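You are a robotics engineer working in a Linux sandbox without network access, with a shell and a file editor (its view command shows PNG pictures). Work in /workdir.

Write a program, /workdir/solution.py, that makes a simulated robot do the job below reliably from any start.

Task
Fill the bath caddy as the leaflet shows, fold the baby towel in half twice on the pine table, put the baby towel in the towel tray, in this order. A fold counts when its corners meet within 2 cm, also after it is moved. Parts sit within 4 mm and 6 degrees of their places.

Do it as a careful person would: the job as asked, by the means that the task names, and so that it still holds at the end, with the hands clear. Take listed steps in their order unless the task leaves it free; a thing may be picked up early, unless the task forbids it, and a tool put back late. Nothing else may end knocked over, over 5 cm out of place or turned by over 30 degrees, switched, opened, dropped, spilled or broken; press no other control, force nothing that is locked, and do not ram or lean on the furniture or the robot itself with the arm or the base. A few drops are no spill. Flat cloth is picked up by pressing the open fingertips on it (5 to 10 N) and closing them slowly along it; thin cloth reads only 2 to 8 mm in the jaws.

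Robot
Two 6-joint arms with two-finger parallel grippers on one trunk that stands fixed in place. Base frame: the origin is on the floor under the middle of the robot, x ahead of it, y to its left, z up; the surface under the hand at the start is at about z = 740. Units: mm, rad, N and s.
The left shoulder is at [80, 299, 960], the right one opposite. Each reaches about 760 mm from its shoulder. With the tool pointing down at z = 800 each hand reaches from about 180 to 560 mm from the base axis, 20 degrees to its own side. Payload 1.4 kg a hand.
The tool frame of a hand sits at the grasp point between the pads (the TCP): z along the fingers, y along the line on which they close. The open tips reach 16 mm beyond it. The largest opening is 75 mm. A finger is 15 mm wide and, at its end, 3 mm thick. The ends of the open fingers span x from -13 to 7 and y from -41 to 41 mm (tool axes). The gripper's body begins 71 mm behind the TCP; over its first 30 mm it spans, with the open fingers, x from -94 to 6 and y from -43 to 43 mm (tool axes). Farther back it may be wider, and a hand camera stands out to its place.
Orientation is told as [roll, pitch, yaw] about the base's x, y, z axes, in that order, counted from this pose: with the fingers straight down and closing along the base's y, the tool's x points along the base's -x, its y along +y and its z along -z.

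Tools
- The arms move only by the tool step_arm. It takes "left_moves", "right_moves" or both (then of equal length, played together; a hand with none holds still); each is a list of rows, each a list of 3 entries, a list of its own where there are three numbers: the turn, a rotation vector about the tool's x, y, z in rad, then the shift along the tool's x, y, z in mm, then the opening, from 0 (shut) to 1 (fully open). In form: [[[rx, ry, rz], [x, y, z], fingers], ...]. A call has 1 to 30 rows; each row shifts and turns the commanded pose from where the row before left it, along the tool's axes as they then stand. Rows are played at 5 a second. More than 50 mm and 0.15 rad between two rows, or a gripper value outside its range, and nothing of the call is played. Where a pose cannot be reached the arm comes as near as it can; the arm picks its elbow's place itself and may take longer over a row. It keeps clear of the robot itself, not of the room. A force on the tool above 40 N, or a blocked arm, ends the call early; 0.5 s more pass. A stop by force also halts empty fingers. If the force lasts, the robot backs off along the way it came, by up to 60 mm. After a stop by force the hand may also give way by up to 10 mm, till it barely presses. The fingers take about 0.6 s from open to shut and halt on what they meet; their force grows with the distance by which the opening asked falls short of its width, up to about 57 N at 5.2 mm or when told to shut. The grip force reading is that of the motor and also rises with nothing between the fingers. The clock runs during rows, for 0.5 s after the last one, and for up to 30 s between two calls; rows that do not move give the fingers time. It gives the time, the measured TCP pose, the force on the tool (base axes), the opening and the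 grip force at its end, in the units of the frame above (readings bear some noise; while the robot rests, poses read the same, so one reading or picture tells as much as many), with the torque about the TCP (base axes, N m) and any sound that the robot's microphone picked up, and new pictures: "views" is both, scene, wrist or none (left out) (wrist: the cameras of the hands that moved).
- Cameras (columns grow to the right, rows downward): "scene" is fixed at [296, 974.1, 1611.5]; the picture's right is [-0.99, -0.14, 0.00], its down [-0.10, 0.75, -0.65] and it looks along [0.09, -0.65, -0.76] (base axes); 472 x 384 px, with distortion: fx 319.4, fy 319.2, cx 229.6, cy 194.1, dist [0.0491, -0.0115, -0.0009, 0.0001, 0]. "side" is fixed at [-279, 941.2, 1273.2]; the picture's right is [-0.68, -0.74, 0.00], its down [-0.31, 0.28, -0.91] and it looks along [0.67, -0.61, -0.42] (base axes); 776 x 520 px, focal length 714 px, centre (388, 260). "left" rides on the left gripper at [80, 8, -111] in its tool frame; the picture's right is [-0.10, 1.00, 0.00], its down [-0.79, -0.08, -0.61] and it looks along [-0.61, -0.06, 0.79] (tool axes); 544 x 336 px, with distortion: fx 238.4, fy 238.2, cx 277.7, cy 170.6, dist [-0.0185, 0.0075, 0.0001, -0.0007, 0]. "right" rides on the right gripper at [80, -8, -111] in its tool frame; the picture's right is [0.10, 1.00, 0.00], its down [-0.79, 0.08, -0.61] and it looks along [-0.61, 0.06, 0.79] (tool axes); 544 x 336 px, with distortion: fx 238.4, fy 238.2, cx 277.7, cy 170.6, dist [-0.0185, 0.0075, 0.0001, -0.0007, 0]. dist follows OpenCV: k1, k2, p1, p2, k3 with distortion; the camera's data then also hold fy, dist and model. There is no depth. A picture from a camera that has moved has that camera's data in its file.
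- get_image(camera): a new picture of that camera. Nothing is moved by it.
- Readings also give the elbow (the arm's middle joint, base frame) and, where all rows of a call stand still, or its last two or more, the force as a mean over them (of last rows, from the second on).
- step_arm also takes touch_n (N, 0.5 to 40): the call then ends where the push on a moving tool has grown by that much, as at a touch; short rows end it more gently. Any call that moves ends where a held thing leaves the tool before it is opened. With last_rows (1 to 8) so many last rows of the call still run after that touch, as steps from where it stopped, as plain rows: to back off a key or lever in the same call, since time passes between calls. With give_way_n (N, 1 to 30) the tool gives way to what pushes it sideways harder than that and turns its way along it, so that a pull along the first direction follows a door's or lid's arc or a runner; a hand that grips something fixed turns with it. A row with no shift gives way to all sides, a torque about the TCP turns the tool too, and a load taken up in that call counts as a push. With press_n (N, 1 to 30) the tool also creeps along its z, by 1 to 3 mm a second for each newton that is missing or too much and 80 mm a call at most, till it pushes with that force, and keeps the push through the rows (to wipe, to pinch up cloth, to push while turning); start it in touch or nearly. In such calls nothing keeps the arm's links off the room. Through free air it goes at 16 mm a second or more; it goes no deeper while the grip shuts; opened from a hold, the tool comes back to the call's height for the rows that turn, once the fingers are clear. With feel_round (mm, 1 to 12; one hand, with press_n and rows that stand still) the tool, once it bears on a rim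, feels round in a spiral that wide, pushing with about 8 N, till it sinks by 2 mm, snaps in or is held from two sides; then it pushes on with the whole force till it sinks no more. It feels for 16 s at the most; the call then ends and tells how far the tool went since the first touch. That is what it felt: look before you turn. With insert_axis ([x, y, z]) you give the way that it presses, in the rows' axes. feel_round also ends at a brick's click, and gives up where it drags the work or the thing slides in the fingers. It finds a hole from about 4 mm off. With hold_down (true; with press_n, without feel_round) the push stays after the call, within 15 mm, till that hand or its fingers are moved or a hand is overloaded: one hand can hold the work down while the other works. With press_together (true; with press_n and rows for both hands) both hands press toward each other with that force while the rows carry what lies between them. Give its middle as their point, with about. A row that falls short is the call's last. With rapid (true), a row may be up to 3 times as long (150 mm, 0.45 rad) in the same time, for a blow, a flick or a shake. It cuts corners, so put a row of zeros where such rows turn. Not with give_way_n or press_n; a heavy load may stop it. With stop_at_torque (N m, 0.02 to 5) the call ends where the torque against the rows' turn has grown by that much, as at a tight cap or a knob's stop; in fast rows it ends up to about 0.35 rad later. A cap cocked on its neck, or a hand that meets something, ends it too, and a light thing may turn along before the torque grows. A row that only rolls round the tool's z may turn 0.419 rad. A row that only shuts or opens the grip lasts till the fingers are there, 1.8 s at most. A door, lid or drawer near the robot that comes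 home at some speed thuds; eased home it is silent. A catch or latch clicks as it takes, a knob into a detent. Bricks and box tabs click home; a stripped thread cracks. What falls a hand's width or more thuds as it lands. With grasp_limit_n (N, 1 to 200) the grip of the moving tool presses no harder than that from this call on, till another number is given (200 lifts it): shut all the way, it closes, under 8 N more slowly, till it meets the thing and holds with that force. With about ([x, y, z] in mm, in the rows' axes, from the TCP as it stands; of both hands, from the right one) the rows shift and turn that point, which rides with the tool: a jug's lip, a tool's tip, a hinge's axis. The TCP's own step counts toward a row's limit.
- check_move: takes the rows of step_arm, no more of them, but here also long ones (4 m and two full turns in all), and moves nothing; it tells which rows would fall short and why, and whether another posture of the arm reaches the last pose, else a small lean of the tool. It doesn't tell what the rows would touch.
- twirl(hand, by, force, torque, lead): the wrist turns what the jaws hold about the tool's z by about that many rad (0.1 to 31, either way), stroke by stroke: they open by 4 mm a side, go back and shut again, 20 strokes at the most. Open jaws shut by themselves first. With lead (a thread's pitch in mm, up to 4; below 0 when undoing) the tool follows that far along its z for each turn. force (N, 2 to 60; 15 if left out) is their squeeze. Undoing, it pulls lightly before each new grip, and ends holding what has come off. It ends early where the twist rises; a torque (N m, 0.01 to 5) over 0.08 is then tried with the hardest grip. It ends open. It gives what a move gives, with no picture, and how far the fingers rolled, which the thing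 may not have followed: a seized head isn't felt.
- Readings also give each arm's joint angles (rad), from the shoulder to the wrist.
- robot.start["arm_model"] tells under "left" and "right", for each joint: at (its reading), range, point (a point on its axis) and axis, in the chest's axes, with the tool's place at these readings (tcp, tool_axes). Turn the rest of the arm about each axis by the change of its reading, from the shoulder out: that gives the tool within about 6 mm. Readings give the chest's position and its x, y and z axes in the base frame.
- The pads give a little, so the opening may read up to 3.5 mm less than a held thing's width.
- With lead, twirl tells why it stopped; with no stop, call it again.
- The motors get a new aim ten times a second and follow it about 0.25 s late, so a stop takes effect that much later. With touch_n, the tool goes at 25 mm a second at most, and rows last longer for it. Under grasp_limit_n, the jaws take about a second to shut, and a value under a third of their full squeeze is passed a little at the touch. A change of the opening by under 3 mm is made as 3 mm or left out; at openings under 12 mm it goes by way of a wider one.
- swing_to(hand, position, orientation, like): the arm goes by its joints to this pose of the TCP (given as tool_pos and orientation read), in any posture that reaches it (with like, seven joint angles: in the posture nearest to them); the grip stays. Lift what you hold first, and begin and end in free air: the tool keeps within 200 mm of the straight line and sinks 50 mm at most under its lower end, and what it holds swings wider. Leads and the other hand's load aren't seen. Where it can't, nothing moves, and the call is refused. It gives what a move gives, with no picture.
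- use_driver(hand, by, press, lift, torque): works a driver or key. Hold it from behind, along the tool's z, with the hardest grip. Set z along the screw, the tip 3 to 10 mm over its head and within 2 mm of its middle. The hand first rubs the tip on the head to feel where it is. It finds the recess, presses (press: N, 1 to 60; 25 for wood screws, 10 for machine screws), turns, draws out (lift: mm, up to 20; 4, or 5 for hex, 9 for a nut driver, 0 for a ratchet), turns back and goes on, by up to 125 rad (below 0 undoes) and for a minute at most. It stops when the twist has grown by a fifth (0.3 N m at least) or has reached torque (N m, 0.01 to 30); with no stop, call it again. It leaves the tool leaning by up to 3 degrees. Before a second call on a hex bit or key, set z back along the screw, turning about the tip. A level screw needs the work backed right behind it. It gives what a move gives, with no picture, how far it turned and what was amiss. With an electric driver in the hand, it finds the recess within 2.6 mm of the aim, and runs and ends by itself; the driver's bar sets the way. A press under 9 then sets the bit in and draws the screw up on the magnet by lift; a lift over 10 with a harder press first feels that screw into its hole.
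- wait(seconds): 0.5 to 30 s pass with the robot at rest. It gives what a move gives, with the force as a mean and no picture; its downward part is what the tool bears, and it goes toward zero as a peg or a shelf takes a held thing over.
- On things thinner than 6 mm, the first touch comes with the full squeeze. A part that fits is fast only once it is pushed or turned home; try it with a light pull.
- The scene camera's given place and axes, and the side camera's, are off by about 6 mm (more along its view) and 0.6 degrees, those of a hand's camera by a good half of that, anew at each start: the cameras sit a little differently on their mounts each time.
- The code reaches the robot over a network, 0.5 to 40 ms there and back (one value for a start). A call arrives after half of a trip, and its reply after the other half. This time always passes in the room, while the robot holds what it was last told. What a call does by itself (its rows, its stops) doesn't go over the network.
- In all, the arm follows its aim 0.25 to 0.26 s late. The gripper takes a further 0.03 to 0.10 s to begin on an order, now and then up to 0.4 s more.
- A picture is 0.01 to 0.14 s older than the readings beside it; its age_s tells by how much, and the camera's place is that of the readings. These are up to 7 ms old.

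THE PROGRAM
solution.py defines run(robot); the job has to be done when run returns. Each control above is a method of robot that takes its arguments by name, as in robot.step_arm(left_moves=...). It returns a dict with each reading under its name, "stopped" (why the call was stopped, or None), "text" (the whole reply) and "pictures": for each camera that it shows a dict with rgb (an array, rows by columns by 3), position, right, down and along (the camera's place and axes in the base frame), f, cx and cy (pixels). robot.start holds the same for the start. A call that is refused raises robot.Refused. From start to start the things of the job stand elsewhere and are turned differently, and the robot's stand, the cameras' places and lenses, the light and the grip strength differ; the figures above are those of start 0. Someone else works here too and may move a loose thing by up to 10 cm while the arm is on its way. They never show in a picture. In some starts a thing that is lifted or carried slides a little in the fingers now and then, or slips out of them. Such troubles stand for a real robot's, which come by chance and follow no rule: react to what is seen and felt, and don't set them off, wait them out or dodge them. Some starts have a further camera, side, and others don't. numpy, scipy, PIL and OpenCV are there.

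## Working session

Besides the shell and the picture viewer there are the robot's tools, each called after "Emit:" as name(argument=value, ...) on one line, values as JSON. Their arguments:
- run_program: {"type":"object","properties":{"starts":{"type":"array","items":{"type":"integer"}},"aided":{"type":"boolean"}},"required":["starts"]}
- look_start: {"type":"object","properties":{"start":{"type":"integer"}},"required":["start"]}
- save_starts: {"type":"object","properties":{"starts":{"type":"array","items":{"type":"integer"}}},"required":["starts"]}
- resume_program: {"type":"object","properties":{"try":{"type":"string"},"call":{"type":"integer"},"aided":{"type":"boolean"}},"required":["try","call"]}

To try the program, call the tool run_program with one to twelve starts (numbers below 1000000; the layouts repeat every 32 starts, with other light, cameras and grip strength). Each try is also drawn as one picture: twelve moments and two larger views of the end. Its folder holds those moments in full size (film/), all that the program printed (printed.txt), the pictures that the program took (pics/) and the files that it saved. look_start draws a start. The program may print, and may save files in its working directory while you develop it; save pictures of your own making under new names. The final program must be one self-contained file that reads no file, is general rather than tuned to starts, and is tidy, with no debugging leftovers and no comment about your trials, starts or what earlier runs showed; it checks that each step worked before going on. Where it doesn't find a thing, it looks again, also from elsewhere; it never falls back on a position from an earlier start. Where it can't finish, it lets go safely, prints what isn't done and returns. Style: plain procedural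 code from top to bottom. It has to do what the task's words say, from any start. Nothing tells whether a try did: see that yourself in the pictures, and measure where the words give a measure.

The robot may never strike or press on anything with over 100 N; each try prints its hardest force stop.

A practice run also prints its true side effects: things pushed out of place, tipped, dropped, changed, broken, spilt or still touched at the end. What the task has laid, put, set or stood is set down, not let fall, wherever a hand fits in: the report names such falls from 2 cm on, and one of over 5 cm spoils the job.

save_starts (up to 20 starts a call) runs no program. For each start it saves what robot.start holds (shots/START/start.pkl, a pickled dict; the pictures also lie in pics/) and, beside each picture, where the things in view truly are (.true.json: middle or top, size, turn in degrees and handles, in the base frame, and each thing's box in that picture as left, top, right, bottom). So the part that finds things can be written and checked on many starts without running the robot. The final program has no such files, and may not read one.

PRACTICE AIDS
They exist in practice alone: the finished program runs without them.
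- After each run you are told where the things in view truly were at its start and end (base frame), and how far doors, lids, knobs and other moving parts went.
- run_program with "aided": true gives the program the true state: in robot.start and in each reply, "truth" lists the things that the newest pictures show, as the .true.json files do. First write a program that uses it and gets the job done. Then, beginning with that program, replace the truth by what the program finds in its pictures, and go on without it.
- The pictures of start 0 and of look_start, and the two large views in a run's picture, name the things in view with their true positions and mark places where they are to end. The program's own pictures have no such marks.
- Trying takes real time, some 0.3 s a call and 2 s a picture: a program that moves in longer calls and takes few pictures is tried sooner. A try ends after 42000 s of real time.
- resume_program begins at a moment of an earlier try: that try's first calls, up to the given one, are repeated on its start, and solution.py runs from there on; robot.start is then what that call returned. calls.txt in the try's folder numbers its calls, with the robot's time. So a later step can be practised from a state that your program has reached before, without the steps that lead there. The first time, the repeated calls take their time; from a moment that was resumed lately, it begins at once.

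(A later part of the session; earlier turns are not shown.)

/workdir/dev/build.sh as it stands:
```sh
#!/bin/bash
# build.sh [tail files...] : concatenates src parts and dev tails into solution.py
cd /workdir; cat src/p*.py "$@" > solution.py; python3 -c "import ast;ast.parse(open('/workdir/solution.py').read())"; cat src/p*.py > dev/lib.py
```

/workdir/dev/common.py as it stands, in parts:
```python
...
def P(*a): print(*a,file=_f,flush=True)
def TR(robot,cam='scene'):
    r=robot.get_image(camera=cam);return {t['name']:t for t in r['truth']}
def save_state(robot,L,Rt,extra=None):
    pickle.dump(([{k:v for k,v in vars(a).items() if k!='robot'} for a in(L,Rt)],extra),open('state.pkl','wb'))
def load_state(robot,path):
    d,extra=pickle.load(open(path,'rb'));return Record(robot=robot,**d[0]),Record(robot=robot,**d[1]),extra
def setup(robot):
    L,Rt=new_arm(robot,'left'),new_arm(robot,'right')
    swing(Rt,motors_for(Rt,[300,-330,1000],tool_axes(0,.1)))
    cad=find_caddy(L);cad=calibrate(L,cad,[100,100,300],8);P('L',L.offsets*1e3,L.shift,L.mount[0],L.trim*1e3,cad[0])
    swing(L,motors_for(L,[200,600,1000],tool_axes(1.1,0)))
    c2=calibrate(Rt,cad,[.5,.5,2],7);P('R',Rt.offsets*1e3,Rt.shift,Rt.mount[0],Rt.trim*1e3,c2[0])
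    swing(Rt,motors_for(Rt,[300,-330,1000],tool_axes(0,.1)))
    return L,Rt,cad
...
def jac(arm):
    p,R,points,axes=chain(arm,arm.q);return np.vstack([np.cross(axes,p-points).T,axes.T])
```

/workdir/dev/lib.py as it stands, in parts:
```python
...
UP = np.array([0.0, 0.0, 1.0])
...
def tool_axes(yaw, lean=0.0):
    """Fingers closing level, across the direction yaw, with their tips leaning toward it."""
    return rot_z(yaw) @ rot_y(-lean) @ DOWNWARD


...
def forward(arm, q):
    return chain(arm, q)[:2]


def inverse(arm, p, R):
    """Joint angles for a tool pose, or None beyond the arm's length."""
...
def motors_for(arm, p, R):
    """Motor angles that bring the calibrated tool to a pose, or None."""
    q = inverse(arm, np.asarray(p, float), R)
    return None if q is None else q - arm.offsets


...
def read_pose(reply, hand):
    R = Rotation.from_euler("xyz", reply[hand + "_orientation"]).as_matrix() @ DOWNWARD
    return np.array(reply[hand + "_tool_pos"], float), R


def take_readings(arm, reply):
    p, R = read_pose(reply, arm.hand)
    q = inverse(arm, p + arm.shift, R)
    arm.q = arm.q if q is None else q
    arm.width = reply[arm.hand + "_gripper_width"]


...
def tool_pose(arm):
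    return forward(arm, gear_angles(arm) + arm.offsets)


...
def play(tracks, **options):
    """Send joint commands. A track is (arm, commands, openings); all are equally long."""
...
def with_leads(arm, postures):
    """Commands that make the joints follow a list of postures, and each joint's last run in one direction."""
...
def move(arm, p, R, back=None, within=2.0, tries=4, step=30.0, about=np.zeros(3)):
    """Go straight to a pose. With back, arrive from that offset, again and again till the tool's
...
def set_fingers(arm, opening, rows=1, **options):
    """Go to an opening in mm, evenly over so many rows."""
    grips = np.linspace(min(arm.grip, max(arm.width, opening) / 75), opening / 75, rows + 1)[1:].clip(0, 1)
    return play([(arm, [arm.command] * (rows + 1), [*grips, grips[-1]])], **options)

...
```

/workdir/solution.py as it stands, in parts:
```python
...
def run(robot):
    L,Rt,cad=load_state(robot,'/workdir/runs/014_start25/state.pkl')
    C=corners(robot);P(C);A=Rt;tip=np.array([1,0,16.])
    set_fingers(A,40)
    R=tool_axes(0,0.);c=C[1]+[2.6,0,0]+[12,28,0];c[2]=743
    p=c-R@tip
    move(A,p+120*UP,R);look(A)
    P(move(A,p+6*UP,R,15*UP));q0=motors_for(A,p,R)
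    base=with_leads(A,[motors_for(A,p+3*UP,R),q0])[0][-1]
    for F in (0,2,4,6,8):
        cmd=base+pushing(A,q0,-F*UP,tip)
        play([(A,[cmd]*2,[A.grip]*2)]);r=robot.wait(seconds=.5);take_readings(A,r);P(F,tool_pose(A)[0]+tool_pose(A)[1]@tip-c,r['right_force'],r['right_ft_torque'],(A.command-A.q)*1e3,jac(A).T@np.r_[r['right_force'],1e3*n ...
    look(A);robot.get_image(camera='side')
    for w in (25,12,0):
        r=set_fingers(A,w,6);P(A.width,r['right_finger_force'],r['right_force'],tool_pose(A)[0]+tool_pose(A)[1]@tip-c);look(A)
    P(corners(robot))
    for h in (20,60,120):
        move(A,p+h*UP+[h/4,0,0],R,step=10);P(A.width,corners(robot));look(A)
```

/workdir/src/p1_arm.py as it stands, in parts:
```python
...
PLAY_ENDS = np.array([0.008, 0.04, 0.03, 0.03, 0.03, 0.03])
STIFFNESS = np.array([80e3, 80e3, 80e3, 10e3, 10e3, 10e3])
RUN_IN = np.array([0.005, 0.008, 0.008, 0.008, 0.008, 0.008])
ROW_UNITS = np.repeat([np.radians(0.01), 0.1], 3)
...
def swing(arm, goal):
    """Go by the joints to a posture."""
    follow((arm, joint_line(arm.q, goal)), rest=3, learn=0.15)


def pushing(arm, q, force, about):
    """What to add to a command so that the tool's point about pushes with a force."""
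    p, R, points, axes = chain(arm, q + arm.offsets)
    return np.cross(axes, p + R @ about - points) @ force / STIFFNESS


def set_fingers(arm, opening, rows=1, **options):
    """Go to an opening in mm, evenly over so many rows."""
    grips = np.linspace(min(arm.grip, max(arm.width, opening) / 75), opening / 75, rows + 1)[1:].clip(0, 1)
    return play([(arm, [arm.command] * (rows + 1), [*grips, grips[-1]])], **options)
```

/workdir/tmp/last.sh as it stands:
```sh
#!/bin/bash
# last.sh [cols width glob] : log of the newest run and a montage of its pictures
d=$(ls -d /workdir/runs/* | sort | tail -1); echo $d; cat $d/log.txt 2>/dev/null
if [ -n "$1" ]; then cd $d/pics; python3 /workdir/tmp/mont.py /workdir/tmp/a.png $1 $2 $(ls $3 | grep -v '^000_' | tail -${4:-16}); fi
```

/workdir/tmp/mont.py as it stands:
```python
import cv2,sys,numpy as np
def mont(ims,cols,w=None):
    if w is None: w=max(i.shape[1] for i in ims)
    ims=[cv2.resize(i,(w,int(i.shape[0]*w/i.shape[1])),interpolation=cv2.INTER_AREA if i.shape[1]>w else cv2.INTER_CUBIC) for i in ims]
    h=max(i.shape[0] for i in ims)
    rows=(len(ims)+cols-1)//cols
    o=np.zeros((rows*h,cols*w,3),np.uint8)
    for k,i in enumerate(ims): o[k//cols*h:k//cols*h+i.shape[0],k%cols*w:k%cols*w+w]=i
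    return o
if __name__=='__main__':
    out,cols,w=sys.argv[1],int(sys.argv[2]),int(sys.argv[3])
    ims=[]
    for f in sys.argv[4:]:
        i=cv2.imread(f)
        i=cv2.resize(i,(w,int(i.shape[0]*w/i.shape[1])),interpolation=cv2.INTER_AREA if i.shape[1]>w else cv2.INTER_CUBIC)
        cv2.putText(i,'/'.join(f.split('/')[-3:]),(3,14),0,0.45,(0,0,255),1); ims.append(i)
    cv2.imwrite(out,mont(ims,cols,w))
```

View /workdir/tmp/a.png

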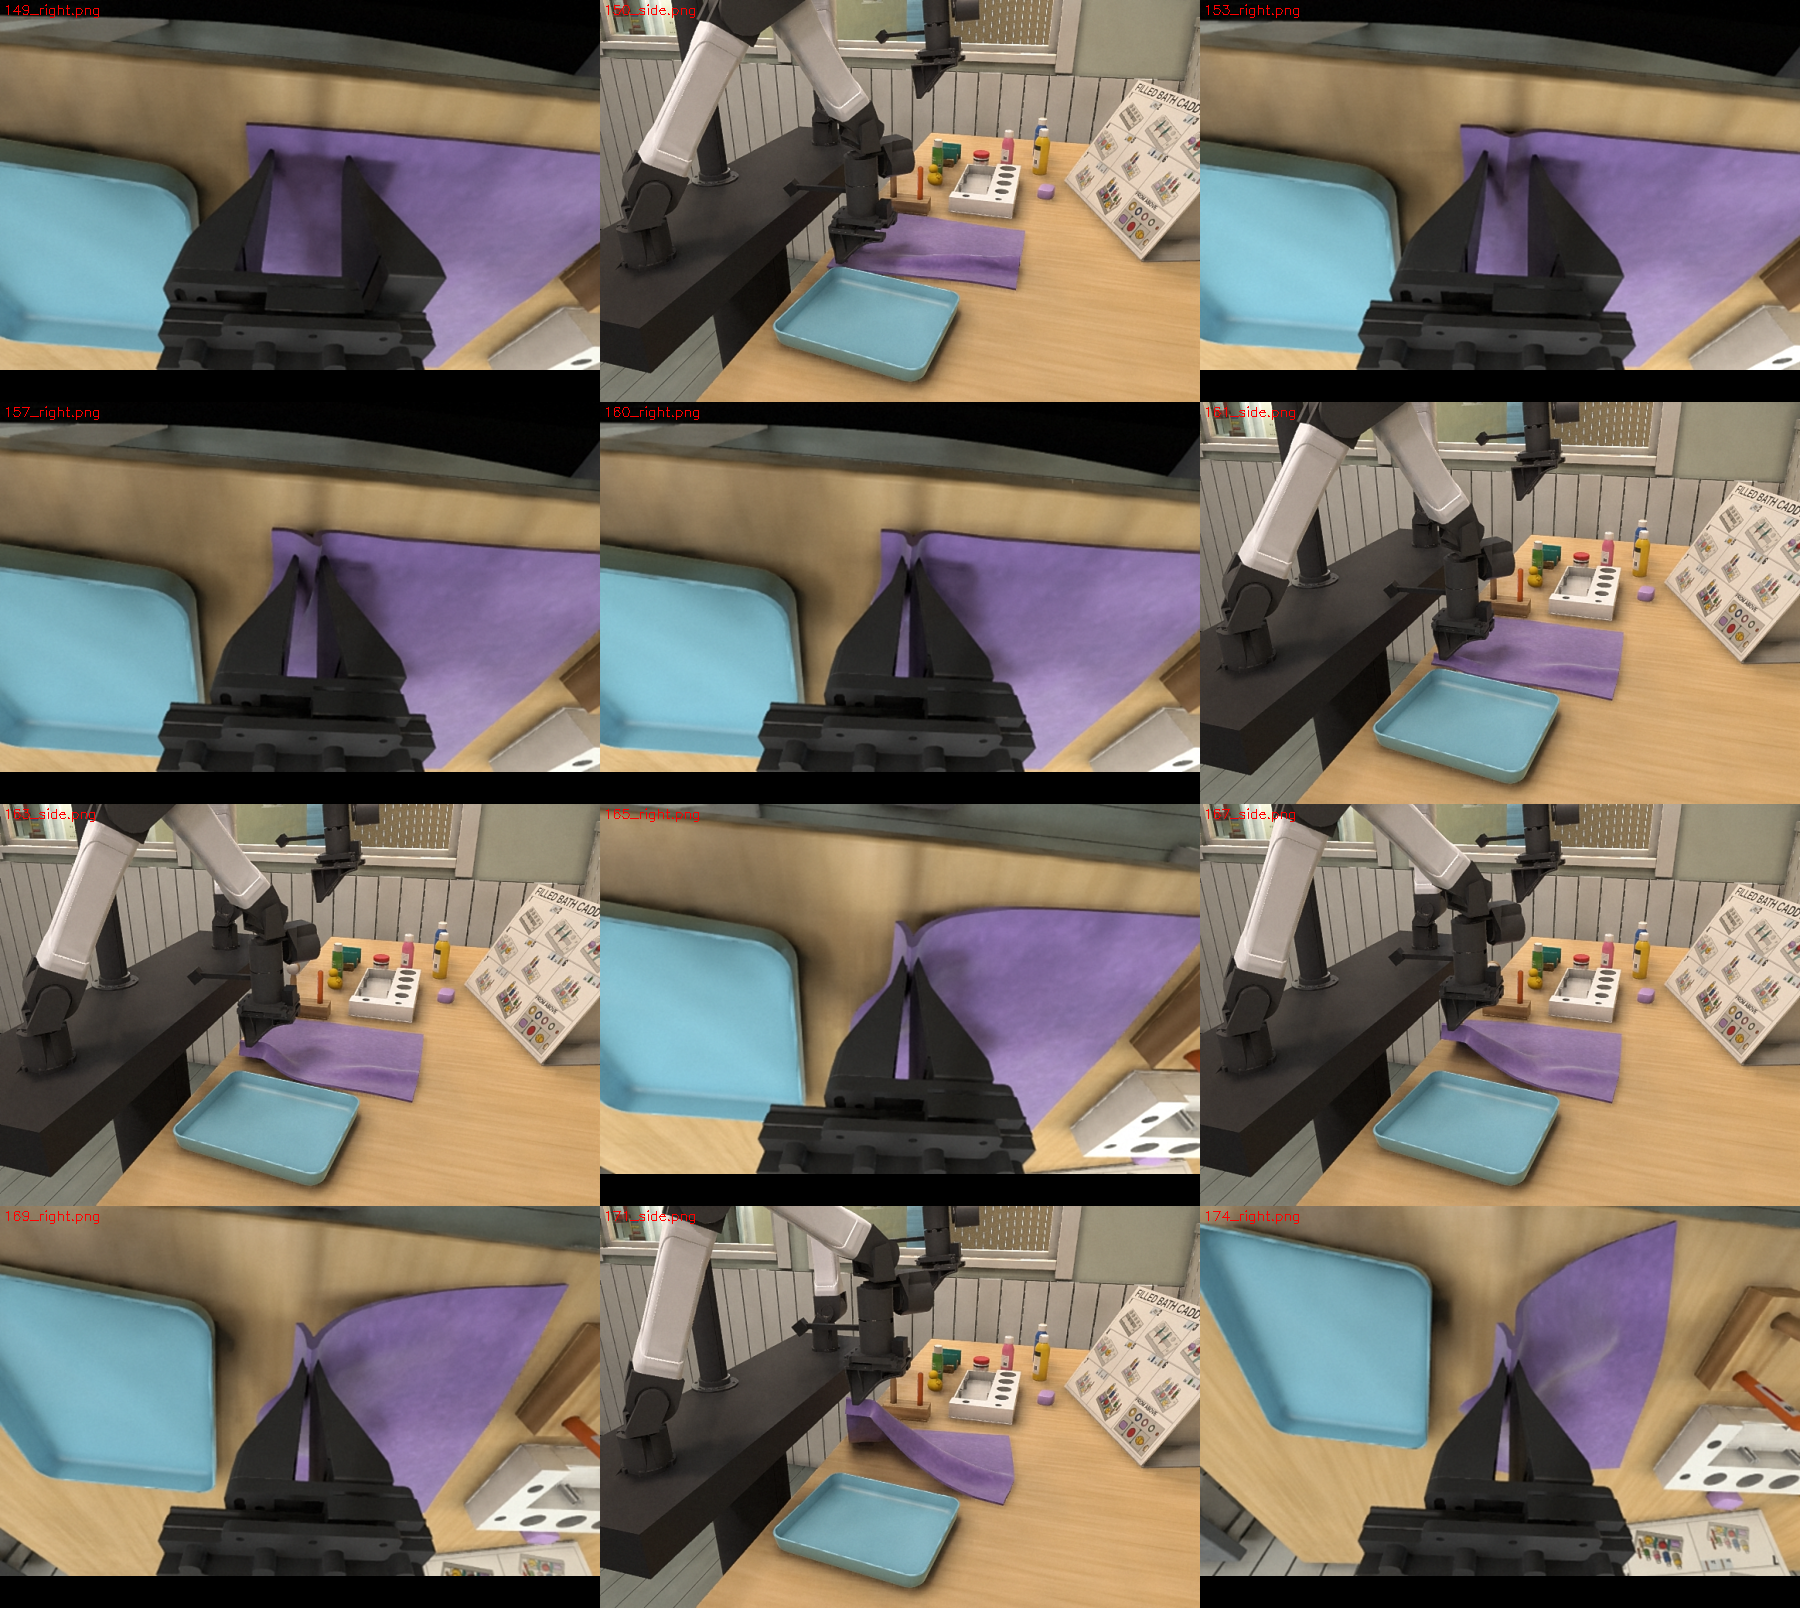

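```bash
cd /workdir; cat > dev/tail_x.py <<'EOF'
def run(robot):
    L,Rt,cad=load_state(robot,'/workdir/runs/014_start25/state.pkl')
    A=Rt;tip=np.array([1,0,16.])
    set_fingers(A,20)
    def rep(tag):
        r=robot.wait(seconds=1);take_readings(A,r);F=np.r_[r['right_mean force'],1e3*np.array(r['right_ft_torque'])]
        P(tag,'tip',tool_pose(A)[0]+tool_pose(A)[1]@tip-c,'F',F,'lead',(A.command-A.q)*1e3,'tau',np.round(jac(A).T@F/1e3,2).tolist())
    for c,R in [(np.array([350,-400,740.]),tool_axes(0,0.)),(np.array([600,-300,740.]),tool_axes(0,0.6))]:
        p=c-R@tip
        move(A,p+150*UP,R)
        P(move(A,p+15*UP,R,15*UP));rep('hover')
        for d in (10,5,0,-5,-10,-15,-20,-30,-40):
            q=motors_for(A,p+d*UP,R)
            if d==10: lead=with_leads(A,[q])[0][0]-q
            play([(A,[q+lead]*2,[A.grip]*2)]);rep(d)
        play([(A,[motors_for(A,p+d*UP,R)+lead for d in(-20,0,20,40)],[A.grip]*4)])
        P('after',move(A,p+15*UP,R,15*UP,tries=1));rep('hover')
        r=play([(A,[A.command]*10,[A.grip]*10)],press_n=7);P(r['text'][:200],r['text'][-300:]);rep('press_n')
        play([(A,[A.command]*2,[A.grip]*2)]);rep('still')
        play([(A,[motors_for(A,p+d*UP,R)+lead for d in(30,45,60)],[A.grip]*3)]);rep('up60')
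        pr,Rr=forward(A,A.q);j=robot.wait(seconds=.5)
        r=robot.swing_to(hand='right',position=j['right_tool_pos'],orientation=j['right_orientation'],like=j['right_joint angles']);take_readings(A,r);A.command=inverse(A,read_pose(j,'right')[0]+A.shift,read_pose(j,'right')[1]);rep('swing %.1f'%(r['t']-j['t']))
        P('after',move(A,p+15*UP,R,15*UP,tries=1));rep('hover')
        move(A,p+150*UP,R)
EOF
dev/build.sh dev/common.py dev/tail_x.py
```

```text
(no output)
```

Emit:
resume_program(try="014_start25", call=101, aided=true)

```text
start 25: the program ran to its end; ended at 297 s after 74 calls; force stops 0; side effects: none; picture: runs/017_start25/film.png
truly, at the start (base frame, mm): bath caddy middle [460.0, 357.0, 760.0], turned -90.0 degrees; bath foam bottle middle [581.0, 558.0, 802.0], turned -120.0 degrees; shampoo bottle middle [576.0, 716.0, 799.0], turned 52.0 degrees; body milk bottle middle [488.0, 585.0, 794.0], turned -94.0 degrees; massage oil bottle middle [309.0, 473.0, 789.0], turned -41.0 degrees; caddy divider middle [315.0, 609.0, 769.0], turned -94.0 degrees; caddy divider middle [312.0, 557.0, 769.0], turned -94.0 degrees; baby soap middle [601.0, 391.0, 752.0], turned 79.0 degrees; cream jar middle [418.0, 559.0, 763.0], turned 146.0 degrees; little duck middle [319.0, 399.0, 764.0], turned 127.0 degrees; baby hairbrush middle [263.0, 208.0, 805.0], turned -88.0 degrees; bath thermometer middle [325.0, 213.0, 797.0], turned -88.0 degrees; baby towel middle [391.0, 52.0, 745.0], its own corners [[223.0, 182.0, 743.0], [222.0, -77.0, 743.0], [558.0, -57.0, 743.0], [562.0, 170.0, 743.0]], 96% lying open; pine table top [595.0, 200.0, 740.0], turned -90.0 degrees; towel tray top [354.0, -211.0, 744.0], turned -96.0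 degrees; brush block middle [294.0, 212.0, 756.0], turned -88.0 degrees
truly, at the end (base frame, mm): bath caddy middle [460.0, 357.0, 760.0], turned -90.0 degrees; bath foam bottle middle [581.0, 558.0, 802.0], turned -120.0 degrees; shampoo bottle middle [576.0, 716.0, 799.0], turned 52.0 degrees; body milk bottle middle [488.0, 585.0, 794.0], turned -94.0 degrees; massage oil bottle middle [309.0, 473.0, 789.0], turned -41.0 degrees; caddy divider middle [315.0, 609.0, 769.0], turned -94.0 degrees; caddy divider middle [312.0, 557.0, 769.0], turned -94.0 degrees; baby soap middle [601.0, 391.0, 752.0], turned 79.0 degrees; cream jar middle [418.0, 559.0, 763.0], turned 146.0 degrees; little duck middle [319.0, 399.0, 764.0], turned 127.0 degrees; baby hairbrush middle [263.0, 208.0, 805.0], turned -88.0 degrees; bath thermometer middle [325.0, 213.0, 797.0], turned -88.0 degrees; baby towel middle [391.0, 52.0, 745.0], its own corners [[223.0, 182.0, 743.0], [222.0, -77.0, 743.0], [558.0, -57.0, 743.0], [562.0, 170.0, 743.0]], 96% lying open; pine table top [595.0, 200.0, 740.0], turned -90.0 degrees; towel tray top [354.0, -211.0, 744.0], turned -96.0 degrees; brush block middle [294.0, 212.0, 756.0], turned -88.0 degrees
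```

```bash
cd /workdir; tmp/last.sh
```

```text
/workdir/runs/017_start25
[ 0.6  0.2 -0.8]
hover tip [-0.5 -0.4 15.8] F [  1.    0.8   3.3 -50.  160.  -70. ] lead [ -5.1  19.1  18.9 -25.1 -19.2 -11.6] tau [0.26, -0.97, -0.65, 0.1, -0.04, 0.1]
10 tip [-0.2  0.4 10. ] F [  0.8  -0.3   3.4 -80.  120.  -80. ] lead [  2.3  21.6  11.7 -16.6 -18.9 -11.6] tau [-0.11, -1.05, -0.71, 0.06, 0.17, 0.07]
5 tip [-0.2  0.4  4.7] F [  1.2  -0.6   3.2 -50.  130.  -80. ] lead [  2.2  20.6  11.6 -15.4 -18.9 -11.7] tau [-0.14, -1.08, -0.86, -0.06, 0.16, 0.05]
0 tip [-0.3  0.5  1.8] F [  0.2  -0.4   5.  -10.  120.  -60. ] lead [  2.1  24.6  14.8 -24.8 -18.5  -9.8] tau [-0.16, -1.38, -0.65, 0.28, 0.16, 0.04]
-5 tip [-0.1  0.4  1.9] F [ -0.9  -0.1   7.9  10.  110.  -50. ] lead [  2.1  38.5  16.3 -40.2 -18.5  -9.8] tau [-0.18, -2.01, -0.58, 0.68, 0.18, 0.04]
-10 tip [-0.1  0.4  1.8] F [ -2.   -0.1  11.7  20.   70.  -50. ] lead [  2.1  52.3  17.3 -55.  -18.5  -9.8] tau [-0.27, -2.95, -0.69, 1.07, 0.25, 0.04]
-15 tip [-0.2  0.4  1.7] F [ -3.2   0.6  15.6 -30.  110.  -90. ] lead [  1.7  67.   17.2 -69.4 -19.4 -10.2] tau [-0.23, -3.77, -0.62, 1.6, 0.31, 0.11]
-20 tip [-0.3  0.3  1.5] F [  -4.8    1.    19.6 -110.   -40.  -100. ] lead [  2.   81.4  17.1 -83.6 -19.4  -9.9] tau [-0.24, -4.77, -0.65, 2.01, 0.39, 0.14]
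-30 tip [-0.2 -0.2  0.8] F [  -5.4    1.6   26.9 -250.  -130.   -40. ] lead [   2.5  101.9   28.8 -124.8  -20.8  -10.5] tau [-0.06, -6.86, -1.39, 2.45, 0.53, 0.11]
-40 tip [-2.1  0.4 -1.9] F [  -5.3    1.9   31.2 -260.  -240.   -70. ] lead [   1.8  118.8   34.  -160.9  -22.5  -11.3] tau [-0.01, -8.15, -1.91, 2.66, 0.53, 0.16]
after [ 0.2  0.1 -1.3]
hover tip [ 0.7 -0.1 15.9] F [  1.1   0.2   3.3 -80.  170.   90. ] lead [ -5.2  22.   16.  -20.4 -17.7  13.9] tau [0.26, -1.02, -0.74, 0.05, 0.08, -0.08]
t: 226.8
left_tool_pos: [299.1, 332.4, 998.7]
left_orientation: [0.018, -0.119, 0.084]
left_force: [-0.8, 2.2, -3.9]
left_mean force: [-0.15, 1.19, -4.31]
left_ft_torque: [0.1, -0.09, 0.11]
left_gripp inger_force: 0.4
right_joint angles: [-0.264, 0.639, 0.0, 1.95, 0.571, 1.578, -0.265]
right_elbow: [231.1, -346.0, 1172.0]
right joints allow a turn about the tool's z of: [2.443, -1.745]
chest position: [-0.1, 0.0, 959.9]
chest axes: [[1.0, 0.0, 0.0001], [0.0, 1.0, -0.0001], [-0.0001, 0.0001, 1.0]]
press_n tip [-0.6  0.3  0.7] F [ -0.2  -0.1  10.6  20.  120.   50. ] lead [ -5.4 -16.1   6.1  24.3 -17.5  13.8] tau [0.01, -2.91, -1.21, 0.66, 0.17, -0.06]
still tip [-0.6  0.3  0.7] F [ -0.4   0.1  10.4 -10.  100.   50. ] lead [ -5.4 -16.1   6.1  24.3 -17.5  13.8] tau [0.06, -2.86, -1.13, 0.67, 0.16, -0.05]
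up60 tip [-7.1  3.5 17.1] F [   2.8   -1.3   -3.6 -120.  -110.   -50. ] lead [ -0.6 -79.2 -33.8 106.7 -18.   -7.6] tau [-0.17, 0.33, -0.87, -1.05, 0.13, -0.0]
swing 0.8 tip [-6.4  2.6 17.9] F [ -0.   -0.1  -0.4 -10.  -30.  -10. ] lead [ 1.3 -1.4  2.5 -0.6 -1.9 -0.7] tau [-0.03, 0.08, 0.03, -0.04, 0.01, 0.01]
after [-0.4 -0.4  0.1]
hover tip [-0.   0.3 13.7] F [  -0.6    0.2    3.1 -100.    80.    80. ] lead [ -5.4  19.3  11.6 -14.6 -18.3  12.4] tau [0.09, -0.73, -0.11, 0.36, 0.15, -0.07]
[-0.2  1.  -1.5]
hover tip [ 0.2 -1.4 15.9] F [  0.2  -1.1   3.6  50.  150.  110. ] lead [  6.7  29.2  12.9 -19.8  20.7  13.2] tau [-0.48, -1.76, -1.03, -0.23, 0.08, -0.11]
10 tip [-0.3 -1.7  8.2] F [ -8.1  -1.2   2.5  50.  140.  180. ] lead [  6.5  24.8 -19.3 -15.5  17.8   9.7] tau [-0.4, 0.44, 2.28, 1.72, 0.04, -0.18]
5 tip [ 0.9 -1.7  5.3] F [ -8.6  -1.1   3.2  60.  130.  110. ] lead [  6.2  27.  -15.4 -18.6  16.6   9.4] tau [-0.43, 0.24, 2.28, 1.77, 0.06, -0.11]
0 tip [ 0.7 -1.7  0.7] F [ -7.9  -1.2   3.7  50.  150.  140. ] lead [  6.   28.3 -15.5 -20.8  15.3   7.6] tau [-0.45, -0.11, 1.91, 1.58, 0.07, -0.15]
-5 tip [ 0.7 -1.7  0.8] F [ -9.6  -1.    5.7  60.  160.  110. ] lead [  5.6  39.7 -15.5 -32.3  14.2   7.3] tau [-0.34, -0.78, 1.93, 1.78, 0.04, -0.11]
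-10 tip [ 0.7 -1.6  0.5] F [-11.9  -1.    8.3  20.  170.  100. ] lead [  4.9  51.  -15.8 -43.4  11.8   6.7] tau [-0.37, -1.69, 1.95, 2.04, 0.1, -0.13]
-15 tip [ 0.6 -1.7  0.1] F [-16.8  -0.7  10.8 -30.  -70.   30. ] lead [  5.1  62.8 -17.3 -53.6  11.9   6.9] tau [-0.24, -2.14, 2.77, 2.68, 0.13, -0.09]
-20 tip [ 0.7 -1.8 -0.1] F [-18.9  -0.9  13.8 -40.  -70.  -10. ] lead [  5.2  72.2 -11.7 -72.7  12.    6.8] tau [-0.36, -3.28, 2.61, 2.88, 0.19, -0.07]
-30 tip [ 1.  -2.1 -0.8] F [ -21.8   -0.5   18.5  -70.  -100.   -20. ] lead [   5.4   92.3   -5.5 -104.    11.3    8.6] tau [-0.13, -5.14, 2.18, 3.07, 0.16, -0.06]
-40 tip [ 1.1 -1.9 -1.4] F [ -23.9   -0.5   22.8 -160.   -90.   -40. ] lead [   3.7  115.8   -6.7 -128.4    6.5    8.9] tau [-0.14, -6.94, 1.63, 3.16, 0.28, -0.1]
after [-0.7  1.2 -1.4]
hover tip [-0.2 -1.1 14.4] F [  -1.4    0.3    3.4  -60.    60.  -110. ] lead [ -3.   27.5  10.9 -16.8 -18.4 -12.6] tau [0.09, -1.43, -0.5, 0.05, 0.05, 0.07]
t: 281.4
left_tool_pos: [299.1, 332.4, 998.8]
left_orientation: [0.018, -0.119, 0.084]
left_force: [-0.7, 1.4, -4.2]
left_mean force: [-0.17, 1.28, -4.27]
left_ft_torque: [0.11, -0.09, 0.09]
left_grip finger_force: 0.1
right_joint angles: [0.016, 0.944, 0.0, 1.426, 0.227, 1.585, 0.017]
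right_elbow: [293.7, -296.0, 1115.1]
right joints allow a turn about the tool's z of: [2.094, -2.094]
chest position: [-0.3, 0.2, 959.9]
chest axes: [[1.0, 0.0, 0.0003], [0.0, 1.0, -0.0001], [-0.0003, 0.0001, 1.0]]
press_n tip [-4.5 -1.4 -1.2] F [ -16.8    0.3    9.4  -80.  -120.  -150. ] lead [ -2.5 -15.3  48.8 -51.9 -17.3 -11. ] tau [0.1, -1.5, 3.11, 2.89, 0.09, 0.09]
still tip [-4.5 -1.4 -1.2] F [ -16.7    0.     9.2  -80.   -80.  -130. ] lead [ -2.5 -15.3  48.8 -51.9 -17.3 -11. ] tau [-0.0, -1.33, 3.21, 2.94, 0.11, 0.07]
up60 tip [ 3.1 -0.5  8.5] F [  -1.    -0.5   -4.7   50.  -130.    40. ] lead [   4.  -105.6   30.3   30.3   14.8    9.6] tau [-0.21, 2.52, 1.67, 0.51, 0.01, -0.03]
swing 0.8 tip [ 2.1 -0.1  8.4] F [  0.3  -0.1   0.  -10.   20.  -20. ] lead [ 1.  -0.5 -2.2  0.8  3.1  1.7] tau [-0.08, -0.05, -0.1, -0.06, 0.04, 0.01]
after [-0.7  0.4 -0.5]
hover tip [ 0.3 -1.3 14.9] F [  -0.3    0.4    3.4  -70.    70.  -100. ] lead [ -1.9  26.   18.1 -23.2 -20.1 -13.1] tau [0.14, -1.64, -0.89, -0.19, 0.04, 0.06]
```

```bash
cd /workdir
python3 - <<'EOF'
s=open('/workdir/src/p1_arm.py').read()
i=s.index('def pushing(');j=s.index('def set_fingers(')
s=s[:i]+s[j:]
s=s.replace('STIFFNESS = np.array([80e3, 80e3, 80e3, 10e3, 10e3, 10e3])\n','')
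open('/workdir/src/p1_arm.py','w').write(s)
EOF
cat > dev/tail_x.py <<'EOF'
def run(robot):
    L,Rt,cad=setup(robot)
    swing(L,motors_for(L,[330,250,1000],tool_axes(0,.1)));swing(Rt,motors_for(Rt,[330,-200,1000],tool_axes(0,.1)))
    save_state(robot,L,Rt,cad)
EOF
dev/build.sh dev/common.py dev/tail_x.py
```

```text
(no output)
```

Emit:
run_program(starts=[10], aided=true)

```text
start 10: the program ran to its end; ended at 85 s after 54 calls; force stops 0; side effects: none; picture: runs/018_start10/film.png
truly, at the start (base frame, mm): bath caddy middle [509.0, 408.0, 760.0], turned -90.0 degrees; bath foam bottle middle [640.0, 632.0, 802.0], turned 59.0 degrees; shampoo bottle middle [447.0, 669.0, 799.0], turned 23.0 degrees; body milk bottle middle [631.0, 406.0, 794.0], turned -1.0 degrees; massage oil bottle middle [287.0, 553.0, 789.0], turned -96.0 degrees; caddy divider middle [318.0, 673.0, 769.0], turned -83.0 degrees; caddy divider middle [325.0, 622.0, 769.0], turned -83.0 degrees; baby soap middle [361.0, 499.0, 752.0], turned -90.0 degrees; cream jar middle [613.0, 723.0, 763.0], turned -1.0 degrees; little duck middle [292.0, 465.0, 764.0], turned 53.0 degrees; baby hairbrush middle [305.0, 357.0, 805.0], turned -74.0 degrees; bath thermometer middle [363.0, 377.0, 797.0], turned -74.0 degrees; baby towel middle [440.0, 95.0, 745.0], its own corners [[278.0, 233.0, 743.0], [266.0, -26.0, 743.0], [602.0, -21.0, 743.0], [616.0, 205.0, 743.0]], 96% lying open; pine table top [645.0, 250.0, 740.0], turned -90.0 degrees; towel tray top [416.0, -143.0, 744.0], turned -85.0 degrees; brush block middle [334.0, 368.0, 756.0], turned -74.0 degrees
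truly, at the end (base frame, mm): bath caddy middle [509.0, 408.0, 760.0], turned -90.0 degrees; bath foam bottle middle [640.0, 632.0, 802.0], turned 59.0 degrees; shampoo bottle middle [447.0, 669.0, 799.0], turned 23.0 degrees; body milk bottle middle [631.0, 406.0, 794.0], turned -1.0 degrees; massage oil bottle middle [287.0, 553.0, 789.0], turned -96.0 degrees; caddy divider middle [318.0, 673.0, 769.0], turned -83.0 degrees; caddy divider middle [325.0, 622.0, 769.0], turned -83.0 degrees; baby soap middle [361.0, 499.0, 752.0], turned -90.0 degrees; cream jar middle [613.0, 723.0, 763.0], turned -1.0 degrees; little duck middle [292.0, 465.0, 764.0], turned 53.0 degrees; baby hairbrush middle [305.0, 357.0, 805.0], turned -74.0 degrees; bath thermometer middle [363.0, 377.0, 797.0], turned -74.0 degrees; baby towel middle [440.0, 95.0, 745.0], its own corners [[278.0, 233.0, 743.0], [266.0, -26.0, 743.0], [602.0, -21.0, 743.0], [616.0, 205.0, 743.0]], 96% lying open; pine table top [645.0, 250.0, 740.0], turned -90.0 degrees; towel tray top [416.0, -143.0, 744.0], turned -85.0 degrees; brush block middle [334.0, 368.0, 756.0], turned -74.0 degrees
```

```bash
cd /workdir; tmp/last.sh; tail -1 runs/018_start10/calls.txt
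```

```text
/workdir/runs/018_start10
L [ -0.7   8.1  -0.1 -33.7 -10.2  52.1] [-6.8 -3.6  5.6] [  81.1   11.  -111.4] [[-0.4  1.8 -1.5 -2.9  0.   0.3]
 [ 0.6 -0.5  0.5  1.3  1.   1.3]] [510.5 409.3 740. ]
R [ -1.6  10.7 -11.7   0.8   4.6 -32.9] [-2.2  3.  -1.3] [  83.6   -8.2 -110.7] [[-0.4 -1.7 -4.4 -1.3 -0.3 -1.7]
 [-0.3  1.3  0.5  1.4  0.9  1.1]] [510.5 409.3 740. ]
54 85.0 s step_arm
```

```bash
cd /workdir && ls && ls src dev tmp runs && wc -l src/* dev/*
```

```text
dev
pics
runs
shots
solution.py
src
start0
tmp
dev:
__pycache__
arm0.py
build.sh
cadfit.py
cam0.py
common.py
errfit.py
kin.py
lib.py
t_cal.py
t_err.py
t_err2.py
t_err3.py
tail_geo.py
tail_nudge.py
tail_x.py

runs:
003_start9
004_start0
005_start0
006_start0
006_start11
006_start9
007_start2
008_start2
009_start2
010_start2
011_start2
012_start2
013_start2
014_start25
015_start25
016_start25
017_start25
018_start10

src:
p0_head.py
p1_arm.py
p2_cam.py

tmp:
a.png
b.png
cad.pkl
k0.py
last.sh
mont.py
t1.py
t2.py
t3.py
t4.py
t5.py
t6.py
truth.py
     20 src/p0_head.py
    275 src/p1_arm.py
    269 src/p2_cam.py
      0 dev/__pycache__
     27 dev/arm0.py
      3 dev/build.sh
     97 dev/cadfit.py
     20 dev/cam0.py
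     24 dev/common.py
     30 dev/errfit.py
     39 dev/kin.py
    564 dev/lib.py
     26 dev/t_cal.py
     33 dev/t_err.py
     43 dev/t_err2.py
     34 dev/t_err3.py
     36 dev/tail_geo.py
     19 dev/tail_nudge.py
      4 dev/tail_x.py
   1563 totalwc: dev/__pycache__: Is a directory
```

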